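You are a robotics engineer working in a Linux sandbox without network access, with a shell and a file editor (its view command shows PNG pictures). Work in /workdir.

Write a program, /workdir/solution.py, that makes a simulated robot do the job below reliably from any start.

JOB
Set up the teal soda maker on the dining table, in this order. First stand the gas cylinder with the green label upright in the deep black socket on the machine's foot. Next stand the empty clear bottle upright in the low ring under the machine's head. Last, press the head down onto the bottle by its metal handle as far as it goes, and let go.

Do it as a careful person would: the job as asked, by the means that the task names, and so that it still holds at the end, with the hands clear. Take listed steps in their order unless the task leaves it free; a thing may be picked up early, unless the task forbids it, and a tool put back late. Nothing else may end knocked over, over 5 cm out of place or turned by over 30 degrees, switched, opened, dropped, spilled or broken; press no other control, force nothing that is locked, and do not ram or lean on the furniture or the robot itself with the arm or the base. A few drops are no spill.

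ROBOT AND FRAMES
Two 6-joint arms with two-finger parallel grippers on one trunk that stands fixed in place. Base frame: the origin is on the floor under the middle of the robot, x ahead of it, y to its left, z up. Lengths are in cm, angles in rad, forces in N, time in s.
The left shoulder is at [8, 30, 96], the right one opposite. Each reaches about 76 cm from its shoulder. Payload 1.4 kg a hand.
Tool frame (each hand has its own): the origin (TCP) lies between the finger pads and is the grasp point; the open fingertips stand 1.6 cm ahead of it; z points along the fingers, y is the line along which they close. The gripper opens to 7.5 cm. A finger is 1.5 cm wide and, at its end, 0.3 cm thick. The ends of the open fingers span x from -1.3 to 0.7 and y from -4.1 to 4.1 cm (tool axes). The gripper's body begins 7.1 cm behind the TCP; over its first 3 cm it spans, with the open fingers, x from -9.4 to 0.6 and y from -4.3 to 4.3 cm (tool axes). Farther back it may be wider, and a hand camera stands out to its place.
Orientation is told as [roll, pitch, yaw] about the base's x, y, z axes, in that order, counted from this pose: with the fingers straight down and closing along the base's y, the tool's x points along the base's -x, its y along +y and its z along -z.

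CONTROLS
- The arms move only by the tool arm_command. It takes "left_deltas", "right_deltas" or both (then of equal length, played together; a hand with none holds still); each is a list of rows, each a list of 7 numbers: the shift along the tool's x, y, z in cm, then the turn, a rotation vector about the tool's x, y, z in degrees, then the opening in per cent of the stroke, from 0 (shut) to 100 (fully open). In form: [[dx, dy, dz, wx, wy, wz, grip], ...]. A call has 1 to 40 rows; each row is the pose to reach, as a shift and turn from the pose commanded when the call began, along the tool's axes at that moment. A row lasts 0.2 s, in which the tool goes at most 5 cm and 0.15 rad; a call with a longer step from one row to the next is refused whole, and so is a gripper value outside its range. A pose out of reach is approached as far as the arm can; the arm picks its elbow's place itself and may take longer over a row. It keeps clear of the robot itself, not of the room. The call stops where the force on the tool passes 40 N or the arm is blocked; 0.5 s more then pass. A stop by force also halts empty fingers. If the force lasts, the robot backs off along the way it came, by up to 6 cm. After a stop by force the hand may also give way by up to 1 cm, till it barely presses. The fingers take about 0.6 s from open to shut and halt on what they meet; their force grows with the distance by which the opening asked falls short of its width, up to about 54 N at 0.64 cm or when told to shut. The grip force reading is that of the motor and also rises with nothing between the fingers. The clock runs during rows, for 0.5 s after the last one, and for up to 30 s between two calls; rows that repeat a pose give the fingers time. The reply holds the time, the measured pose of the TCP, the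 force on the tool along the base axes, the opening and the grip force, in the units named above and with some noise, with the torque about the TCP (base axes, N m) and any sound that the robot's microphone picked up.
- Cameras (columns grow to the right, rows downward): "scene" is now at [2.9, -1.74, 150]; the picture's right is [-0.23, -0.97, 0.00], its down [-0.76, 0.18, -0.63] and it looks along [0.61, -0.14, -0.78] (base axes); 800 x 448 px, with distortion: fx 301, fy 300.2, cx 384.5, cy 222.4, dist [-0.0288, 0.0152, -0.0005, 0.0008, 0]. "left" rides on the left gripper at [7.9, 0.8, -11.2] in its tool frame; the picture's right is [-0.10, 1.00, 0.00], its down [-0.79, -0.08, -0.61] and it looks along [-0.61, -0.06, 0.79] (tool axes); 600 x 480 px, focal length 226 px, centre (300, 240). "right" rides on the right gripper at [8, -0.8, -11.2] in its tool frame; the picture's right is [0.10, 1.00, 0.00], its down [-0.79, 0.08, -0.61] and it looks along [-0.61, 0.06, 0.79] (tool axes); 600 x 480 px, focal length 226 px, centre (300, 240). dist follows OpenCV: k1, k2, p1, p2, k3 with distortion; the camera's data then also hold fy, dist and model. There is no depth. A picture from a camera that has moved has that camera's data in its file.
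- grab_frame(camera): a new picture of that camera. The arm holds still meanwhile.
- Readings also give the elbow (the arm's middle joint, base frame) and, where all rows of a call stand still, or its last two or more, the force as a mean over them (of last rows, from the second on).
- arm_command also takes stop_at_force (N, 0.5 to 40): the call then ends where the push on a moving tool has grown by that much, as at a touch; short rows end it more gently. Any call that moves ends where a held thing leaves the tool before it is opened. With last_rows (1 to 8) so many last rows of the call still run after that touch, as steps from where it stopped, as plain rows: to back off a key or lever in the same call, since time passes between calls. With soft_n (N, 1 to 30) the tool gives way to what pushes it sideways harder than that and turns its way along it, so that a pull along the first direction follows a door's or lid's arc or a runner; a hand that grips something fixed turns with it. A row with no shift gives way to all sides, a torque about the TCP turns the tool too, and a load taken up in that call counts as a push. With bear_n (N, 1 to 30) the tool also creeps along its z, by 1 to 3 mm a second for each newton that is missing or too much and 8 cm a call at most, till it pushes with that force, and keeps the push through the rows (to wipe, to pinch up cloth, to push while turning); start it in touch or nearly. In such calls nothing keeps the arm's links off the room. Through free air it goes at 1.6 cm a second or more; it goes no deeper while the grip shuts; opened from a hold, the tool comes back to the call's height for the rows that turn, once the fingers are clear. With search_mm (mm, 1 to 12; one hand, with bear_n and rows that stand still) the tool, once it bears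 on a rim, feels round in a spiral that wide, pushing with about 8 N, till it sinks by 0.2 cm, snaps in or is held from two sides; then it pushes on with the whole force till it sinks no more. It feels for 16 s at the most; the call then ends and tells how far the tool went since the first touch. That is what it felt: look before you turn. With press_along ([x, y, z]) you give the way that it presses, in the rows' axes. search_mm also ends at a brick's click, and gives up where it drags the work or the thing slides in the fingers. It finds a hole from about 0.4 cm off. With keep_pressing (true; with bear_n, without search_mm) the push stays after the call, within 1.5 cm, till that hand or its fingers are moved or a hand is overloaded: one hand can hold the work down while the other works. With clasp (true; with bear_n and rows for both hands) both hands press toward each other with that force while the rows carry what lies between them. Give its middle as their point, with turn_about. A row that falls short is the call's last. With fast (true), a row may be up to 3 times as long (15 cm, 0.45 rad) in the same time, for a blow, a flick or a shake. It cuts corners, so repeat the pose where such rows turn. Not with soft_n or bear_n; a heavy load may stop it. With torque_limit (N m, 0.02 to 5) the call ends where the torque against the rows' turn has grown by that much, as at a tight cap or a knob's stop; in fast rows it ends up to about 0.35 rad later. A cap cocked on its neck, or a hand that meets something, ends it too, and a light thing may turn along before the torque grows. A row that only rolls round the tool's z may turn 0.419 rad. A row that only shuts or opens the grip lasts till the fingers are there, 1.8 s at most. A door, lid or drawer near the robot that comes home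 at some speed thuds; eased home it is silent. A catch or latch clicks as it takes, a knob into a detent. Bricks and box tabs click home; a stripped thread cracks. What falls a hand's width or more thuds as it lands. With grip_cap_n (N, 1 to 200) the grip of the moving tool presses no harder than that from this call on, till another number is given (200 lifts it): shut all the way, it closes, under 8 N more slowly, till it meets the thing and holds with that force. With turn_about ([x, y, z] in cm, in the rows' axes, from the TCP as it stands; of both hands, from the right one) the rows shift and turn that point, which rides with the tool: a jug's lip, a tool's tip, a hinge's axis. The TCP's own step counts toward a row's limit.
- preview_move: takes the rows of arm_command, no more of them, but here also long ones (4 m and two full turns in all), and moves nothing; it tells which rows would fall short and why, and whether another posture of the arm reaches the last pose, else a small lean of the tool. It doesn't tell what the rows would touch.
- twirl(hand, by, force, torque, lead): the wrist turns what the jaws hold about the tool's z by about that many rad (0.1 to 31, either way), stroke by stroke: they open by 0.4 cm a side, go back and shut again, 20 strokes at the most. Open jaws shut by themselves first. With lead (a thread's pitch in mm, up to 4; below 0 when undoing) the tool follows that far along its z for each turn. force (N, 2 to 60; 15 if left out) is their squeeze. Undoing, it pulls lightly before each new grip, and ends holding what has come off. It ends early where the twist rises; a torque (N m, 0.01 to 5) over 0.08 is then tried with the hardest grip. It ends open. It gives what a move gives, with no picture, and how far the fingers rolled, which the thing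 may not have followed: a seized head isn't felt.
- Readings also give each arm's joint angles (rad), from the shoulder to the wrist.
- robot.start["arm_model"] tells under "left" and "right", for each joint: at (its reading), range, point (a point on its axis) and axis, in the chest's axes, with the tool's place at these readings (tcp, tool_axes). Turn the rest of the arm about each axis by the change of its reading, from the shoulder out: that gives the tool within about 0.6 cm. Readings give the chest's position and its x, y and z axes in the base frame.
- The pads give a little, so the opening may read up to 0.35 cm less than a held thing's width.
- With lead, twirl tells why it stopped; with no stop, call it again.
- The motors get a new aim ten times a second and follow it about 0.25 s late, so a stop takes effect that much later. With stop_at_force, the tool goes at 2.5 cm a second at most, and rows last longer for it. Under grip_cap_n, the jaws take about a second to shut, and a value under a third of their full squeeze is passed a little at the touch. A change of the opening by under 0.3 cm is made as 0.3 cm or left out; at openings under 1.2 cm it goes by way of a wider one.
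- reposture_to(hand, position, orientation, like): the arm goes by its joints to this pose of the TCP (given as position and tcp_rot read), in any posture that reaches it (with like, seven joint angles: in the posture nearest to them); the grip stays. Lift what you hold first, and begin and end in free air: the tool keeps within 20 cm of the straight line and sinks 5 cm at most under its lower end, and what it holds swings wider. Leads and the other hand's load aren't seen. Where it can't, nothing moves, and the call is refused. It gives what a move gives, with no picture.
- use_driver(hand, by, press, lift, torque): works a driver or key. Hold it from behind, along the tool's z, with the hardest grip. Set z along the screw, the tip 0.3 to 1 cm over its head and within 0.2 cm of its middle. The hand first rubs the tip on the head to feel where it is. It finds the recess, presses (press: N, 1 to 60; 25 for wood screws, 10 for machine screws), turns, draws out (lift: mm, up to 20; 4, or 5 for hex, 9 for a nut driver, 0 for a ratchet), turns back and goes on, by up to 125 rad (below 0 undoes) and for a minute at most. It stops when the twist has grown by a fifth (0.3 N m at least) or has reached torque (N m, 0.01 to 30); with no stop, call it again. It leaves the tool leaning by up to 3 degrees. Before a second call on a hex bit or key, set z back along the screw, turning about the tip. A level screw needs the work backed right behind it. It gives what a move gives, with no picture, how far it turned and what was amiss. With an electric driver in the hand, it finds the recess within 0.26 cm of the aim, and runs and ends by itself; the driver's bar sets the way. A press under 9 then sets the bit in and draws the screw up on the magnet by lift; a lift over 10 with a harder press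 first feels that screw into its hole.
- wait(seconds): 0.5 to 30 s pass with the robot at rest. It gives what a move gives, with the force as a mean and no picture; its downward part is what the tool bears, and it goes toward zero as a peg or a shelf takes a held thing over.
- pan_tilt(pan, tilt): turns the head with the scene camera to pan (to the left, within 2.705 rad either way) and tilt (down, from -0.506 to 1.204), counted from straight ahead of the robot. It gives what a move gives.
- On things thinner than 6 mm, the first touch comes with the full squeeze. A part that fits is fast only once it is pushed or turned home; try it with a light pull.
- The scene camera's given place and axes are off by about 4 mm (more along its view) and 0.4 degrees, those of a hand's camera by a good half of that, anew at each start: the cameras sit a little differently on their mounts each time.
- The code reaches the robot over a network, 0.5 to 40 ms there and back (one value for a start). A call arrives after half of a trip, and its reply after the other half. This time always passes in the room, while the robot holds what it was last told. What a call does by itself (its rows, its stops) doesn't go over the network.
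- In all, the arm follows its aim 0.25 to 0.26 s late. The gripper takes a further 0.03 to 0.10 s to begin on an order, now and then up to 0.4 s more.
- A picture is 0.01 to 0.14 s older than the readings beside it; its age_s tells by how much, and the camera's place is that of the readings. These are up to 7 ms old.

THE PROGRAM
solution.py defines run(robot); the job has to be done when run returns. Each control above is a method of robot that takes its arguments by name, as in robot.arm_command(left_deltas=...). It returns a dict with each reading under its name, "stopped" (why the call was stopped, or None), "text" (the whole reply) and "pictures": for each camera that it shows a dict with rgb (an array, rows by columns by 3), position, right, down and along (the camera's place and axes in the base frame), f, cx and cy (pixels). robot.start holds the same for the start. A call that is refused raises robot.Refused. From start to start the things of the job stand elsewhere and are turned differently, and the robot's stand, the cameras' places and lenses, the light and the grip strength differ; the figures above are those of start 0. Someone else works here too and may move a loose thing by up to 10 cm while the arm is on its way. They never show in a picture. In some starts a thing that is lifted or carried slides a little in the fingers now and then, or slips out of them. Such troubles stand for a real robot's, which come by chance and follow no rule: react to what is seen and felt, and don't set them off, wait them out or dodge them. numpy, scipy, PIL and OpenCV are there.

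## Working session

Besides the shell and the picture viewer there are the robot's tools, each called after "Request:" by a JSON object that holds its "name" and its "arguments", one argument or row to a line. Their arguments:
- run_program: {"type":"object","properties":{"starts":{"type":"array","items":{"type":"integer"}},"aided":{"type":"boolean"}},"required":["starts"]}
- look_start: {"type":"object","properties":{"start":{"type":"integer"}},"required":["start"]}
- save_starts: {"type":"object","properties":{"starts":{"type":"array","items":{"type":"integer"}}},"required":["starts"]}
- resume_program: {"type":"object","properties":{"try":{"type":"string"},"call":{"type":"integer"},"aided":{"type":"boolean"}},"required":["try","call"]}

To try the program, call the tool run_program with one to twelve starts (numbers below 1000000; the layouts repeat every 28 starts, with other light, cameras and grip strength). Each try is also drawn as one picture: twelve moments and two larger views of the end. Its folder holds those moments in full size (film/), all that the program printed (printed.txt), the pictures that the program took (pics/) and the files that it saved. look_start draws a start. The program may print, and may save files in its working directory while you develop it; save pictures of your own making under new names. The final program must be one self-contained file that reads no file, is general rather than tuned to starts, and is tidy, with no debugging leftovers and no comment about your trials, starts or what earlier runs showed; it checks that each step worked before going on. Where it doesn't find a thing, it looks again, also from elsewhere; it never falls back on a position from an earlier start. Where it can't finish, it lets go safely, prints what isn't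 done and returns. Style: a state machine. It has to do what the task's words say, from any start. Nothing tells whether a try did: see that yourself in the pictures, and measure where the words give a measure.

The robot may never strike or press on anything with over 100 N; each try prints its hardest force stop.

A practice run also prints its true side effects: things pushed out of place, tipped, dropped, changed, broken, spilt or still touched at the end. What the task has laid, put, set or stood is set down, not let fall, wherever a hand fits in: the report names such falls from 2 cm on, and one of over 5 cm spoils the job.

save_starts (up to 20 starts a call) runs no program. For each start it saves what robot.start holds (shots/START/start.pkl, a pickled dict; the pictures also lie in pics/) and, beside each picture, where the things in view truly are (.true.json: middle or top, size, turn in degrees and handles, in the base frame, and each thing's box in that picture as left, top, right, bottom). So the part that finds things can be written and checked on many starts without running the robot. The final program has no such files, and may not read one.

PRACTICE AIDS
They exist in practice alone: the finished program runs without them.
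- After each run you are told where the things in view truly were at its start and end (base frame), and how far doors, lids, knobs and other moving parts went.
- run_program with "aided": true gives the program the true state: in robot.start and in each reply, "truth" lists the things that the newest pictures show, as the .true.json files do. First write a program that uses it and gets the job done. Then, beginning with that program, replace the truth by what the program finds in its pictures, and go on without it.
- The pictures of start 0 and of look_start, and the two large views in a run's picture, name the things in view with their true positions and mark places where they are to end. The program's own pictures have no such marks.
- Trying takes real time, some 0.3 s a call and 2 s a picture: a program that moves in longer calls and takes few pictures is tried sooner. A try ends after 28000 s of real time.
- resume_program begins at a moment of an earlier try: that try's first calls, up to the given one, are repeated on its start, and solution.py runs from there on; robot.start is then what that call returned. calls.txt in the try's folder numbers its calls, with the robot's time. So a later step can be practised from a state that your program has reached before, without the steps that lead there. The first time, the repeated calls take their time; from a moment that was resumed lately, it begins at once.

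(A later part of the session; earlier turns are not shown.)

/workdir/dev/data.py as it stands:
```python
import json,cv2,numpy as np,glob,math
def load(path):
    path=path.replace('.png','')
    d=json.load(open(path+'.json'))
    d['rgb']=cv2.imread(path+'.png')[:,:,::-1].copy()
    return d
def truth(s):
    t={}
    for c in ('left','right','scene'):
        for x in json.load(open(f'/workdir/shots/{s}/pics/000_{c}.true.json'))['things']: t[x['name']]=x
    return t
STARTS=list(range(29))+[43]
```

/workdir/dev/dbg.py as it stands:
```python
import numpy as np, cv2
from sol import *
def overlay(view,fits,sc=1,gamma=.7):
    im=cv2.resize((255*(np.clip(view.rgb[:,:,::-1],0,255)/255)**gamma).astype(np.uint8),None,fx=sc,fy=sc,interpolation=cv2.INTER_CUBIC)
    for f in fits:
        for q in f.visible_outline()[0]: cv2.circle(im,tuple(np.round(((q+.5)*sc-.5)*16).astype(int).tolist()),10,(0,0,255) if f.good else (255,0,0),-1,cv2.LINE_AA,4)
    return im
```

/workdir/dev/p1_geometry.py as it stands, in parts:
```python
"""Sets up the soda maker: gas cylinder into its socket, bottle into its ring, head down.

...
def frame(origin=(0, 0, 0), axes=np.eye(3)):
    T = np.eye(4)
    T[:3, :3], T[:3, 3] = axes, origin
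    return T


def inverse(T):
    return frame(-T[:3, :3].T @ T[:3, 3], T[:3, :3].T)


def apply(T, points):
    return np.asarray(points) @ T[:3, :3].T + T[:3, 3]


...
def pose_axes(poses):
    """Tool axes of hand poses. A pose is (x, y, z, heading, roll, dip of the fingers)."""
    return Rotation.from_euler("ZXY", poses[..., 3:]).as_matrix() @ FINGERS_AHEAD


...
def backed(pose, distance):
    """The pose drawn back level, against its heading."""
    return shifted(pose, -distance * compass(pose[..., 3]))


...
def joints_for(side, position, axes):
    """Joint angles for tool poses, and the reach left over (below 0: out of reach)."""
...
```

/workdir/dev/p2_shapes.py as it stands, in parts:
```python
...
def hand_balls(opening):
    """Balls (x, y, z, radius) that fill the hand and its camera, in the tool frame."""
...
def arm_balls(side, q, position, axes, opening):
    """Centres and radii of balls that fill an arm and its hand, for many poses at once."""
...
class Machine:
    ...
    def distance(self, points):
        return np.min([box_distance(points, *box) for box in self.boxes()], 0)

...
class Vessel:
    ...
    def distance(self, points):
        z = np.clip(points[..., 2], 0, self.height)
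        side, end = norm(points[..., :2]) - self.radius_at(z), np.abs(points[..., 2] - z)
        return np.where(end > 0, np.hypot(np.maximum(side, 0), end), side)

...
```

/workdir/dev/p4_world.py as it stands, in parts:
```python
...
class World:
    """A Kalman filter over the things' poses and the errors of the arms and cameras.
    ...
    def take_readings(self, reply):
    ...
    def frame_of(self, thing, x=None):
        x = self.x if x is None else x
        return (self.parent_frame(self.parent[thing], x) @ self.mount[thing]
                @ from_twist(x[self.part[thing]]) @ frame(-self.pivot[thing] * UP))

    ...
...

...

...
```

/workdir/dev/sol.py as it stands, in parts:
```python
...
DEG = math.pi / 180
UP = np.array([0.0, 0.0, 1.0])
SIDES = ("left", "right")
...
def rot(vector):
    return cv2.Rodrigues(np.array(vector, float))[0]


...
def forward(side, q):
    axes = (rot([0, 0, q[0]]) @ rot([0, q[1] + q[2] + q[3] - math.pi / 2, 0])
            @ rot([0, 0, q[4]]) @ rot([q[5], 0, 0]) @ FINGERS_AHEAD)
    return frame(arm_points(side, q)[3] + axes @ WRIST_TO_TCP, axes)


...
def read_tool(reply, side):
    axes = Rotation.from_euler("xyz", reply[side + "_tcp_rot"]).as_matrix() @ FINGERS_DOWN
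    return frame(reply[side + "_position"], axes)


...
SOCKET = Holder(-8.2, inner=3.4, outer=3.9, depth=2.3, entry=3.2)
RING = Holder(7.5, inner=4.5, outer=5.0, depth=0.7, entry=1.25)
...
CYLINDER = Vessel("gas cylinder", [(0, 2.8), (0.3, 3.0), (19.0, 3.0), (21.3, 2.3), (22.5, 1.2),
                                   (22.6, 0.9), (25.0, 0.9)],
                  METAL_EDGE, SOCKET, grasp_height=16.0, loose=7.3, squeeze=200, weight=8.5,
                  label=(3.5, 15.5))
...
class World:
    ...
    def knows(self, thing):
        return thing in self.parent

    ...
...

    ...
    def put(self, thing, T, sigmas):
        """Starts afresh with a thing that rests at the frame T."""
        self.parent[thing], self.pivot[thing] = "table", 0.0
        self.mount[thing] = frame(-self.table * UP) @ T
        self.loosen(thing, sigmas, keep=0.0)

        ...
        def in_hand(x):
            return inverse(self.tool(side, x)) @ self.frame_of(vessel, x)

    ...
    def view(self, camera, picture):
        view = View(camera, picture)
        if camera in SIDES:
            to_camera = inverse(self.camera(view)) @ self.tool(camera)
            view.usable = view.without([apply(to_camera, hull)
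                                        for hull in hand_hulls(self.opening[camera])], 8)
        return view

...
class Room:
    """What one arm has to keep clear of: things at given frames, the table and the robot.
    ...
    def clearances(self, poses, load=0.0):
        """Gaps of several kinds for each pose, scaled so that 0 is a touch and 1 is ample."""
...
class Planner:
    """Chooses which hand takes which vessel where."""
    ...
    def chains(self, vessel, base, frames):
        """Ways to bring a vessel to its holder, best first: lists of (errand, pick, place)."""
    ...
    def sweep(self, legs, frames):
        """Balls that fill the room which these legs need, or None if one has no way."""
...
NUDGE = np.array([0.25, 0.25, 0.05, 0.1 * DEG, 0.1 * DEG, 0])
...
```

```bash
        return risk.min(), side, best if np.isfinite(risk.min()) else None

    def go(self, arm, goal):
        world = self.world
        room = Room(world, arm.side, world.standing(), world.opening[arm.side])
        corners = room.route(arm.pose, goal, world.rng)
        if corners is None:
            raise Setback(f"no way was found for the {arm.side} hand")
        arm.travel(corners)

    def rest(self, arm):
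        if pose_gap(arm.pose, rest_pose(arm.side)) > 5:
            self.go(arm, rest_pose(arm.side))


def run(robot):
    Job(robot).run()
E
python3 - <<'E'
s=open('p1_geometry.py').read()
s=s.replace('import itertools','import collections\nimport itertools')
open('p1_geometry.py','w').write(s)
s=open('p2_shapes.py').read()
s=s.replace('''holder, grasp_height, weight, label=None):''','''holder, grasp_height, loose, squeeze, weight,
                 label=None):''').replace('''        self.grasp_height, self.weight = grasp_height, weight
''','''        self.grasp_height, self.loose = grasp_height, loose
        self.squeeze, self.weight = squeeze, weight
''').replace('grasp_height=16.0, weight=8.5, label','grasp_height=16.0, loose=7.3, squeeze=200, weight=8.5,\n                  label').replace('grasp_height=23.2, weight','grasp_height=23.2, loose=6.0, squeeze=35, weight')
s=s.replace('FULL_OPENING = 7.5\n','FULL_OPENING = 7.5\nFINGER_UNDERSIDE = 0.4\n')
open('p2_shapes.py','w').write(s)
s=open('p7_job.py').read()
s=s.replace('MOST_SETBACKS = 14','MOST_PUSH = 34.0\nMOST_SETBACKS = 14')
open('p7_job.py','w').write(s)
s=open('p4_world.py').read()
s=s.replace('''truly at the goal frame, and the spare reach."""''','''truly at the goal frame."""''').replace('''        return joints_for(side, aim[:3, 3], aim[:3, :3])

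''','''        return joints_for(side, aim[:3, 3], aim[:3, :3])[0]

''')
s=s.replace('''    def held_by(self, side):''','''    def forget(self, thing):
        self.parent.pop(thing, None)

    def standing(self, but=None):
        """The frames of the vessels that no hand holds."""
        return {v: self.frame_of(v) for v in VESSELS
                if self.parent.get(v) == "table" and v is not but}

    def stand_of(self, vessel):
        """Where the vessel's base would be if it hung upright from its grasp point."""
        grasp = vessel.grasp_height * UP
        return apply(self.frame_of(vessel), grasp) - grasp

    def in_hand(self, vessel):
        return inverse(self.tool(self.parent[vessel])) @ self.frame_of(vessel)

    def seated(self, thing):
        """Whether a vessel stands upright on the floor of its holder."""
        if not (thing in VESSELS and self.knows(thing) and self.knows(self.machine)):
            return False
        T = inverse(self.frame_of(self.machine)) @ self.frame_of(thing)
        off = T[:3, 3] - thing.holder.floor
        return bool(norm(off[:2]) < thing.holder.inner - thing.radius + 0.35
                    and abs(off[2]) < 0.3 + 0.3 * thing.holder.depth
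                    and norm(T[:2, 2]) < 3 * DEG)

    def doubt_of(self, side):
        """How uncertain the hand's place is, as seen from the machine."""
        rows = self.sensitivity(lambda x: inverse(self.frame_of(self.machine, x))
                                @ self.tool(side, x))[:3]
        return math.sqrt(np.linalg.eigvalsh(rows @ self.P @ rows.T)[-1])

    def held_by(self, side):''')
s=s.replace('''        self.parent.pop(thing, None)
        if thing is self.machine:
            guesses''','''        self.forget(thing)
        if thing is self.machine:
            guesses''').replace("        del self.parent[thing]\n","        self.forget(thing)\n")
open('p4_world.py','w').write(s)
s=open('p5_plan.py').read()
s=s.replace('''    seen = (sample(view.usable, pixels) > 0.99) & ~world.hidden(view, points, margin=2.0)
''','''    seen = sample(view.usable, pixels) > 0.99
    for shift in 2 * compass(np.arange(4) * math.pi / 2):
        seen &= ~world.hidden(view, points + shift)
        for vessel, T in world.standing().items():
            seen &= ~vessel.crossed(*(apply(inverse(T), p) for p in (camera[:3, 3], points + shift)))
''')
open('p5_plan.py','w').write(s)
E
sh build.sh
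cat > t3.py <<'E'
# planner test on true layouts
from dbg import *
from data import truth,STARTS
from mont import mont
import pickle,time,sys
np.set_printoptions(precision=1,suppress=True,linewidth=200)
ims=[]
for s in [int(a) for a in sys.argv[1:]] or range(28):
    d=pickle.load(open(f'../shots/{s}/start.pkl','rb'))
    class R: start=d; Refused=KeyError
    j=Job(R); t0=time.time(); j.begin(); w=j.world; M=w.frame_of(w.machine); mh=math.atan2(M[1,0],M[0,0])
    v=w.view('scene',d['pictures']['scene']); im=overlay(v,[])
    for p in v.pixels(apply(inverse(w.camera(v)),j.spots)): cv2.circle(im,(int(p[0]),int(p[1])),2,(0,255,0),-1)
    ims.append(im)
    print(s,len(j.spots),'%.1f'%(time.time()-t0),[round(w.doubt_of(x),2) for x in SIDES],apply(inverse(M),w.stand_of(BOTTLE))[:2])
    for k in range(6):
        t0=time.time()
        try: st=j.choose()
        except Setback as e: print('   ',e); break
        if st==j.reach_handle:
            for side in SIDES:
                r,_,p=j.press_pose(side); print('    press',side,round(r,1),None if p is None else (apply(inverse(M),p[:3]),(p[3:]-[mh,0,0])/DEG))
            break
        e=j.errand; g=j.grip_pose(); r,p=Room(w,e.side,w.standing(but=e.vessel),e.vessel.loose,other_arm=False).best_grips(e.target[None]+e.vessel.grasp_height*UP,e.dip,e.vessel.weight)
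        print('   ',e.side,e.vessel.name,'dip',round(e.dip/DEG),apply(inverse(M),e.target),'pick hd',round((g[3]-mh)/DEG),'place hd',round((p[0,3]-mh)/DEG),'risk',r,'%.1fs'%(time.time()-t0))
        w.put(e.vessel,frame(e.target),NUDGE)
mont(ims[:4],2,'/tmp/m.png')
E
python3 t3.py 0 13 15 16
```

```text
0 213 3.2 [1.34, 1.17] [-22.3  -5.7]
    left bottle dip 15 [-2. 20. -0.] pick hd -69 place hd -11 risk [0.] 2.5s
    right gas cylinder dip 22 [-8.2  0.   2.2] pick hd 15 place hd -29 risk [9.] 1.4s
    left bottle dip 8 [7.5 0.  2.2] pick hd -11 place hd -85 risk [3.5] 1.0s
    press left 1.9 (array([-0.4,  6.2, 43.9]), array([-85.,   0.,   0.]))
    press right 6.0 (array([-1.7,  6.7, 43.9]), array([-20.,  -0.,  -8.]))
13 213 3.1 [0.76, 0.37] [-24.8  -8.1]
    no way was found to bring the gas cylinder to its place
15 213 3.4 [0.53, 1.8] [-27.2  -3.2]
    left bottle dip 8 [-7.9 20.1 -0.1] pick hd 18 place hd 42 risk [0.] 2.2s
    left gas cylinder dip 8 [-8.2  0.   2.2] pick hd 18 place hd -30 risk [5.6] 1.0s
    no way was found to bring the bottle to its place
16 213 3.2 [0.65, 0.53] [-27.9 -16.1]
    left bottle dip 15 [-5.1 20.1 -0. ] pick hd -92 place hd -18 risk [0.] 2.2s
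    right gas cylinder dip 22 [-8.2 -0.   2.2] pick hd 13 place hd -33 risk [5.8] 1.0s
    left bottle dip 8 [7.5 0.  2.2] pick hd -18 place hd -84 risk [2.2] 0.9s
    press left 1.2 (array([-0.5,  6.2, 43.9]), array([-90.,   0.,   0.]))
    press right 3.7 (array([ 0.2,  6.6, 43.9]), array([-30.,  -0.,  -8.]))
```

View /tmp/m.png

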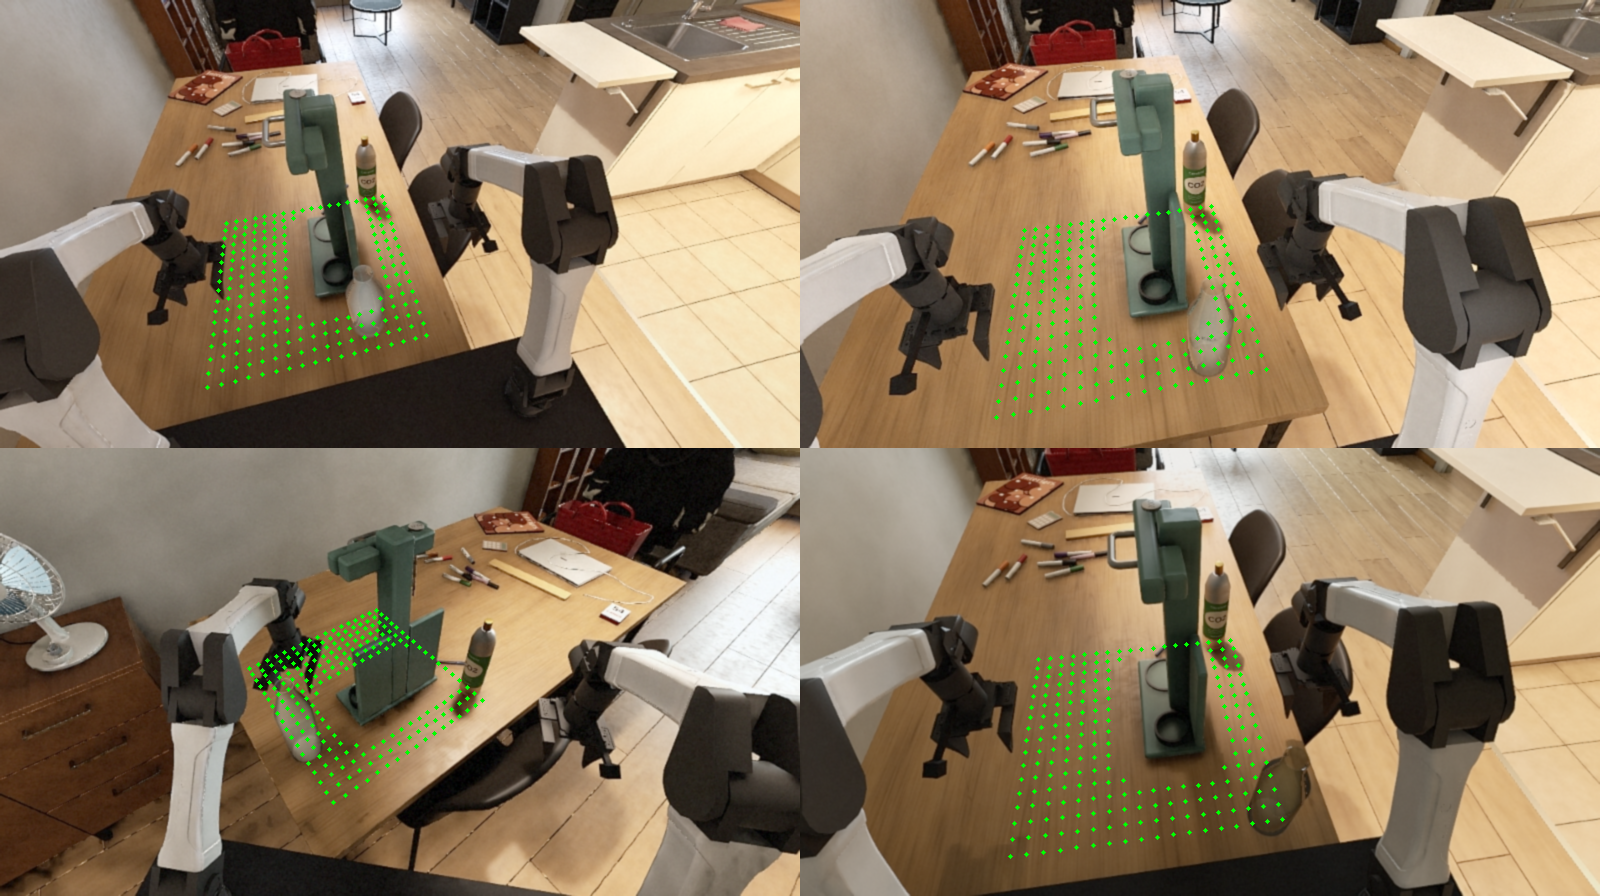

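```bash
cd /workdir/dev && cat > t4.py <<'E'
from dbg import *
from data import truth
import pickle,sys
np.set_printoptions(precision=2,suppress=True,linewidth=200)
def setup(s):
    d=pickle.load(open(f'../shots/{s}/start.pkl','rb')); t=truth(s); w=World(); w.take_readings(d)
    w.put(w.machine,frame([*t['soda maker']['centre'][:2],76],rot((t['soda maker']['yaw']-180)*DEG*UP)),NUDGE*0); w.P*=1e-4
    return w,t
w,t=setup(15); M=w.frame_of(w.machine); mh=-45*DEG
w.put(CYLINDER,frame(apply(M,SOCKET.floor)),NUDGE*0)
for op in(6.0,4.6):
  room=Room(w,'left',w.standing(),op,other_arm=False)
  for dip in(-16,-8,0,8):
    for hd in(-15,-20,-25,-30,-35,-40):
        for short in (0,.7):
            p=backed(np.r_[apply(M,RING.floor+23.2*UP),mh+hd*DEG,0,dip*DEG],short)[None]; q,sp=joints_for('left',p[:,:3],pose_axes(p)); c=room.clearances(p,1.3)[0]*2.5
            if sp>0 and c.min()>-.3: print(op,dip,hd,short,c,sp,q[0]/DEG)
w,t=setup(13); room=Room(w,'right',{},7.3,other_arm=False)
for h in (16,18):
 for dip in(-16,-8,0,8):
    for short in (0,.7):
        p=backed(np.r_[81.9,-18,76+h,9*DEG,0,dip*DEG],short)[None]; q,sp=joints_for('right',p[:,:3],pose_axes(p)); print(h,dip,short,room.clearances(p,8.5)[0]*2.5,sp,q[0]/DEG)
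E
python3 t4.py
```

```text
16 -16 0 [ 4.49  4.85  2.14  5.85 46.31  4.  ] [0.69] [  8.98  88.05  32.53 -46.57   0.02   0.01]
16 -16 0.7 [ 4.51  4.95  2.14  6.31 45.62  6.47] [1.38] [  8.98  84.32  40.37 -50.68   0.02   0.01]
16 -8 0 [ 4.51  4.87  3.49  6.61 47.3   5.55] [1.1] [  8.98  81.8   37.48 -37.28   0.02   0.  ]
16 -8 0.7 [ 4.49  4.98  3.49  6.99 46.61  7.63] [1.8] [  8.98  78.61  44.12 -40.73   0.02   0.  ]
16 0 0 [ 4.51  4.86  5.03  6.87 48.64  4.48] [0.81] [  8.98  79.62  34.09 -23.71   0.02   0.  ]
16 0 0.7 [ 4.49  4.97  5.03  7.3  47.95  6.82] [1.51] [  8.98  75.97  41.55 -27.52   0.02   0.  ]
16 8 0 [ 4.49  4.68  5.76  6.11 49.34 -9.58] [-0.17] [ 8.98 85.9  13.76 -1.66  0.02 -0.  ]
16 8 0.7 [ 4.51  4.79  5.76  7.09 48.81  3.28] [0.53] [  8.98  77.81  30.21 -10.02   0.02  -0.  ]
18 -16 0 [ 4.49  4.85  3.94  6.29 46.31  4.85] [0.9] [  8.98  84.49  35.22 -45.71   0.02   0.01]
18 -16 0.7 [ 4.51  4.95  3.84  6.7  45.62  7.09] [1.6] [  8.98  81.07  42.37 -49.44   0.02   0.01]
18 -8 0 [ 4.51  4.87  4.75  6.93 47.3   5.81] [1.18] [  8.98  79.13  38.32 -35.44   0.02   0.  ]
18 -8 0.7 [ 4.49  4.98  4.75  7.3  46.61  7.84] [1.88] [  8.98  75.99  44.79 -38.77   0.02   0.  ]
18 0 0 [ 4.51  4.86  7.    7.1  48.64  4.26] [0.75] [  8.98  77.71  33.38 -21.09   0.02   0.  ]
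18 0 0.7 [ 4.49  4.97  7.    7.54 47.95  6.66] [1.45] [  8.98  73.94  41.03 -24.97   0.02   0.  ]
18 8 0 [  4.49   4.72   7.26   6.38  49.16 -16.07] [-0.35] [ 8.98 83.7  13.76  0.54  0.02 -0.  ]
18 8 0.7 [ 4.51  4.82  7.18  7.17 48.81  2.3 ] [0.35] [ 8.98 77.12 27.06 -6.18  0.02 -0.  ]
```

```bash
cd /workdir/dev && cat > t5.py <<'E'
exec(open('t4.py').read().split("w,t=setup(15)")[0])
w,t=setup(15); M=w.frame_of(w.machine); mh=-45*DEG
w.put(CYLINDER,frame(apply(M,SOCKET.floor)),NUDGE*0)
op=4.8
room=Room(w,'left',w.standing(),op,other_arm=False)
for dip in(-24,-16,-8,0,8):
    for hd in(-15,-25,-30,-35,-40,-45):
        for short in (.7,):
            p=backed(np.r_[apply(M,RING.floor+23.2*UP),mh+hd*DEG,0,dip*DEG],short)[None]; q,sp=joints_for('left',p[:,:3],pose_axes(p)); c=room.clearances(p,1.3)[0]*2.5
            ce,r=arm_balls('left',q[0],p[0,:3],pose_axes(p)[0],op); d=w.machine.distance(apply(inverse(M),ce))-r; i=np.argsort(d)[:3]
            if sp>-.5: print(dip,hd,short,c,sp,q[0]/DEG,i,d[i])
print(hand_balls(op))
w,t=setup(13); M=w.frame_of(w.machine); w.put(CYLINDER,frame([81.9,-18,76]),NUDGE*0)
local = np.array(list(itertools.product(np.arange(-29, 20, 3.0), np.arange(-19, 33, 3.0), [0])))
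P=Planner(w,apply(M,local[w.machine.distance(local+UP)>5]))
for legs in P.chains(CYLINDER,w.stand_of(CYLINDER),{}): print([(e.side,e.dip/DEG,e.target,a[3]/DEG,b[3]/DEG) for e,a,b in legs], P.sweep(legs,{}) is not None)
E
python3 t5.py
```

```text
-24 -15 0.7 [-4.18 -1.93 10.28  8.36 39.38 -1.56  6.35] [5.3] [-11.43  66.28  66.14 -76.35 -43.23 -24.74] [ 4  6 14] [-2.82 -2.51 -1.95]
-24 -25 0.7 [-2.43 -0.32  8.53  7.22 41.14 -0.75  7.18] [2.11] [ -9.59  76.59  46.68 -75.31 -52.6  -35.61] [3 4 6] [-1.65 -1.53 -1.16]
-24 -30 0.7 [-2.33  0.47  6.44  5.83 42.05 -0.26  2.09] [0.2] [ -8.9   88.23  23.8  -69.74 -56.64 -42.55] [3 4 6] [-1.58 -0.88 -0.48]
-16 -15 0.7 [-4.08 -1.85 11.32  9.05 40.26  0.19 14.42] [6.06] [-11.26  60.    69.87 -63.38 -46.27 -17.44] [ 4  6 14] [-2.76 -2.58 -1.87]
-16 -25 0.7 [-2.68 -0.19  9.88  8.12 42.09 -0.27 11.53] [3.15] [ -9.4   68.8   54.02 -63.1  -56.87 -26.07] [3 4 6] [-1.81 -1.42 -1.28]
-16 -30 0.7 [-2.31  0.62  8.62  7.3  42.98 -0.08  7.32] [1.4] [ -8.7   76.07  40.53 -62.1  -61.66 -32.12] [3 4 6] [-1.56 -0.75 -0.62]
-8 -15 0.7 [-4.03 -1.79 12.08  9.55 41.56 -0.04 16.53] [6.1] [-11.35  55.1   70.05 -47.16 -48.02  -8.99] [ 4  6 14] [-2.72 -2.68 -1.81]
-8 -25 0.7 [-2.8  -0.13 10.89  8.78 43.62  1.66 12.27] [3.53] [ -9.5   62.73  56.4  -45.06 -59.53 -13.82] [3 6 4] [-1.89 -1.44 -1.36]
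-8 -30 0.7 [-2.25  0.69  9.97  8.19 44.64  2.03  9.13] [2.07] [ -8.81  68.3   46.33 -43.82 -64.96 -17.5 ] [3 6 4] [-1.52 -0.82 -0.68]
-8 -35 0.7 [-1.42  1.5   8.34  7.12 45.56  1.81  3.68] [0.45] [ -8.27  77.66  28.88 -40.69 -70.11 -22.86] [3 6 4] [-0.96 -0.2   0.  ]
0 -15 0.7 [-4.02 -1.8  12.5   9.84 43.19 -0.73 15.31] [5.3] [-11.71  52.23  66.15 -28.39 -48.29   0.  ] [ 4  6 14] [-2.72 -2.3  -1.83]
0 -25 0.7 [-2.8  -0.15 11.4   9.12 45.6   1.24 11.01] [2.9] [ -9.9   59.55  52.38 -21.92 -60.1    0.  ] [3 6 4] [-1.89 -1.66 -1.35]
0 -30 0.7 [-2.25  0.68 10.55  8.56 46.93  2.27  7.84] [1.58] [ -9.22  64.81  42.21 -17.02 -65.78   0.  ] [3 6 4] [-1.52 -1.07 -0.67]
0 -35 0.7 [-1.42  1.49  8.98  7.53 48.32  2.51  2.12] [0.2] [ -8.68  74.06  23.9   -7.96 -71.32   0.  ] [3 6 4] [-0.96 -0.49  0.02]
8 -15 0.7 [-4.06 -2.12 12.5   9.83 43.8  -1.21 12.6 ] [3.71] [-12.31  52.2   57.47  -7.88 -47.08   8.69] [ 4 20 17] [-2.74 -2.15 -2.02]
8 -25 0.7 [-2.69 -0.65 11.09  8.9  46.09  1.06  6.82] [1.24] [-10.57  61.5   38.97   4.98 -58.5   13.26] [6 3 4] [-1.82 -1.82 -1.4 ]
8 -30 0.7 [ -2.3    0.09   9.01   7.53  47.16   2.22 -10.61] [-0.2] [ -9.9   73.85  13.76  20.85 -63.92  16.69] [3 6 4] [-1.56 -1.35 -0.72]
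[[  0.    -2.5    1.3    0.3 ]
 [ -0.3   -2.75  -0.3    0.55]
 [ -0.2   -3.2   -2.4    0.85]
 [ -0.3   -3.6   -4.6    1.1 ]
 [ -0.3   -3.6   -6.3    1.1 ]
 [ -2.6   -2.7   -2.2    0.7 ]
 [ -4.    -3.2   -5.2    1.3 ]
 [  0.     2.5    1.3    0.3 ]
 [ -0.3    2.75  -0.3    0.55]
 [ -0.2    3.2   -2.4    0.85]
 [ -0.3    3.6   -4.6    1.1 ]
 [ -0.3    3.6   -6.3    1.1 ]
 [ -2.6    2.7   -2.2    0.7 ]
 [ -4.     3.2   -5.2    1.3 ]
 [ -0.8   -2.9   -8.6    1.5 ]
 [ -0.8    0.    -8.6    1.5 ]
 [ -0.8    2.9   -8.6    1.5 ]
 [ -4.4   -2.9   -8.6    1.5 ]
 [ -4.4    0.    -8.6    1.5 ]
 [ -4.4    2.9   -8.6    1.5 ]
 [ -8.    -2.9   -8.6    1.5 ]
 [ -8.     0.    -8.6    1.5 ]
 [ -8.     2.9   -8.6    1.5 ]
 [ -4.4    0.   -12.     3.3 ]
 [ -8.3    0.   -10.5    2.2 ]
 [  8.3    0.   -11.8    2.6 ]
 [  3.5    0.   -13.5    1.4 ]]
[('right', np.float64(0.0), array([54.8, -4. , 78.2]), np.float64(11.4842555531399), np.float64(-26.95189424544699))] True
[('right', np.float64(0.0), array([55., 13., 76.]), np.float64(11.4842555531399), np.float64(41.26860300083956)), ('left', np.float64(14.999999999999998), array([54.8, -4. , 78.2]), np.float64(-19.13364320590547), np.float64(-62.365748712604415))] True
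[('right', np.float64(0.0), array([64., 13., 76.]), np.float64(11.4842555531399), np.float64(16.552472752091546)), ('left', np.float64(14.999999999999998), array([54.8, -4. , 78.2]), np.float64(-16.336042889718453), np.float64(-62.365748712604415))] False
[('right', np.float64(0.0), array([46., 13., 76.]), np.float64(11.4842555531399), np.float64(47.070030653041115)), ('left', np.float64(14.999999999999998), array([54.8, -4. , 78.2]), np.float64(-23.025492008528023), np.float64(-62.365748712604415))] True
[('right', np.float64(0.0), array([ 70., -20.,  76.]), np.float64(11.4842555531399), np.float64(8.880659150520257)), ('right', np.float64(14.999999999999998), array([54.8, -4. , 78.2]), np.float64(8.880659150520257), np.float64(-36.95189424544698))] True
[('right', np.float64(0.0), array([ 79., -20.,  76.]), np.float64(11.4842555531399), np.float64(7.800187884181711)), ('right', np.float64(14.999999999999998), array([54.8, -4. , 78.2]), np.float64(7.800187884181711), np.float64(-36.95189424544698))] True
[('right', np.float64(0.0), array([ 61., -23.,  76.]), np.float64(11.4842555531399), np.float64(-12.746805387274657)), ('right', np.float64(14.999999999999998), array([54.8, -4. , 78.2]), np.float64(-12.746805387274657), np.float64(-36.95189424544698))] True
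```

```bash
cd /workdir/dev && cat > hook.py <<'E'


# ======== development hook (not in the final file)
import pickle, time, traceback, os
_Job = Job
def run(robot):
    np.set_printoptions(precision=2, suppress=True, linewidth=220)
    L = open('log.txt', 'w'); snaps = []; moves = []; S = dict(n=0, truth={}, pic=0, t=0, states=[], state='')
    def log(*a): print(*a, file=L); L.flush()
    def note(r):
        S['fresh'] = {t['name']: t for t in r.get('truth') or []}; S['truth'].update(S['fresh'])
        S['t'] = r.get('time_s', S['t'])
    class R:
        start = robot.start; Refused = robot.Refused
        def __getattr__(self, k):
            def f(**kw):
                r = getattr(robot, k)(**kw); S['n'] += 1; note(r)
                if k == 'grab_frame': S['pic'] = S['n']
                if r.get('stopped'): log('  !!', S['n'], r['stopped'], r['text'][-300:])
                elif k == 'arm_command' and any(w in r['text'] for w in ('sound', 'heard', 'short', 'reach')): log('  ??', S['n'], [l for l in r['text'].split('\n') if not l.startswith(('left_', 'right_', 'chest', 'head p', 'time_s'))])
                if k == 'arm_command':
                    s = 'left' if 'left_deltas' in kw else 'right'; a = job.arms[s]; T = read_tool(r, s); q = joints_for(s, T[:3, 3], T[:3, :3])[0]
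                    moves.append(dict(n=S['n'], side=s, wanted=a.wanted, q=q, trim=a.trim, bearing=a.bearing, state=S['state'], width=r[s + '_grip_width'], F=r[s + '_contact_force']))
                    log('    m', S['n'], s[0], len(kw[s + '_deltas']), T[:3, 3].round(1), 'err', T[:3, 3] - forward(s, a.wanted)[:3, 3], 'lag', ((a.wanted - q) / DEG).round(1), 'trim', (a.trim / DEG).round(1), 'b%.1f' % a.bearing, 'w', r[s + '_grip_width'], 'F', r[s + '_contact_force'])
                return r
            return f
    note(robot.start)
    job = _Job(R()); w = job.world
    NAME = {'machine': 'soda maker', 'gas cylinder': 'gas cylinder', 'bottle': 'soda bottle'}
    oa, of = w.follow, w.search
    def report(tag, view, thing):
        if not w.knows(thing): return log('  ', tag, thing.name, 'unknown')
        M = w.frame_of(w.machine); out = []; tm = S['truth'].get('soda maker')
        if tm: Mt = frame([*tm['centre'][:2], 76], rot((tm['yaw'] - 180) * DEG * UP))
        if thing is w.machine:
            out = [M[:3, 3], '%.1f' % (math.atan2(M[1, 0], M[0, 0]) / DEG)]
            if view.camera in SIDES: out += ['zero', w.x[w.part[view.camera, 'zero']] / DEG, 'base', w.x[w.part[view.camera, 'base']][:3]]
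        else:
            T = inverse(M) @ w.frame_of(thing); out = [w.parent[thing], T[:3, 3], 'tilt', T[:2, 2] / DEG]; t = S['fresh'].get(NAME[thing.name])
            if w.parent[thing] in SIDES: out += ['grip', inverse(w.in_hand(thing))[:3, 3]]
            if t and tm: out += ['ERR', apply(T, 12.5 * UP) - apply(inverse(Mt), t['centre']), 'true tilt', t.get('tilt')]
        log('  ', tag, S['pic'], view.camera, thing.name[:3], *out)
    def follow(view, thing, *a, **k):
        snap = dict(x=w.x.copy(), P=w.P.astype(np.float64), things={t.name: (w.parent[t], w.mount[t], w.pivot[t]) for t in w.parent}, joints=dict(w.joints), opening=dict(w.opening), read=dict(w.read), load=dict(w.load), give=dict(w.give), slide=w.machine.slide, pic=S['pic'], camera=view.camera, thing=thing.name, args=a, truth=dict(S['truth']), fresh=list(S['fresh']), state=S['state'])
        f = oa(view, thing, *a, **k); snap.update(support=f.support, count=f.count, good=f.good); snaps.append(snap)
        report('%s %.2f/%d d%.1f' % ('fit' if f.good else 'BAD', f.support, f.count, math.sqrt(f.twist[:6] @ np.linalg.solve(f.before, f.twist[:6]))), view, thing); return f
    def search(view, thing, *a, **k):
        r = of(view, thing, *a, **k); report('search', view, thing); return r
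    w.follow, w.search = follow, search
    def wrap_state(name):
        f = getattr(job, name)
        def g():
            S['state'] = name; S['states'].append(name); e = job.errand
            log('==', name, 'call', S['n'], 't', S['t'], *((e.side, e.vessel.name, 'dip', round(e.dip / DEG), e.target) if name == 'approach' else ()))
            try: return f()
            except Exception as ex: log('  XX', repr(ex)); raise
        g.__name__ = name; setattr(job, name, g)
    for name in 'begin survey choose approach grasp lift carry set_down let_go reach_handle press check_head recover put_back stand_up'.split():
        if hasattr(job, name): wrap_state(name)
    t0 = time.process_time()
    try: job.run()
    except Exception: print(traceback.format_exc()[-900:])
    print('calls', S['n'], 'cpu %.0f' % (time.process_time() - t0), 'grasps', S['states'].count('lift'))
    pickle.dump(dict(snaps=snaps, moves=moves), open('log.pkl', 'wb'))
E
cat > build.sh <<'E'
cd /workdir/dev && cat p[0-9]_*.py > sol.py
case "$1" in dev) cat sol.py hook.py > ../solution.py;; final) cp sol.py ../solution.py;; esac
E
sh build.sh dev; python3 -c "import sys; sys.path.insert(0,'/workdir'); import solution"
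```

```text
(no output)
```

Request:
{"name": "run_program", "arguments": {
  "starts": [0],
  "aided": true
}}

```text
start 0: the program ran to its end; ended at 269 s after 236 calls; force stops 0; side effects: none; picture: runs/007_start0/film.png
truly, at the start (base frame, cm): gas cylinder middle [71.9, -13.0, 88.5], turned -90.0 degrees; gas cylinder bay top [44.8, 1.0, 78.2], turned 180.0 degrees; soda bottle middle [30.4, -4.6, 88.5], turned 96.0 degrees; soda bottle seat top [60.5, 1.0, 78.2], turned 180.0 degrees; soda maker head middle [52.7, 1.8, 118.7], slid to 0.09 (shut 0.0, open 13.1); soda maker middle [53.0, 1.0, 99.7], turned 180.0 degrees; dining chair middle [62.0, -15.0, 42.4], turned 180.0 degrees
truly, at the end (base frame, cm): gas cylinder middle [45.2, 1.1, 90.7], turned -133.0 degrees; soda maker head middle [52.7, 1.8, 105.7], slid to 13.1 (shut 0.0, open 13.1); soda maker middle [53.0, 1.0, 99.7], turned 180.0 degrees
truly, parts that move: soda maker head slides from 0 (shut) to 131 (open) mm: 0.9 at the start, 0.9 to 131 on the way, 131 at the end; fizz key slides from 0 (shut) to 3 (open) mm: -0 at the start, -0 to -0 on the way, -0 at the end
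Done.
calls 236 cpu 20 grasps 3
```

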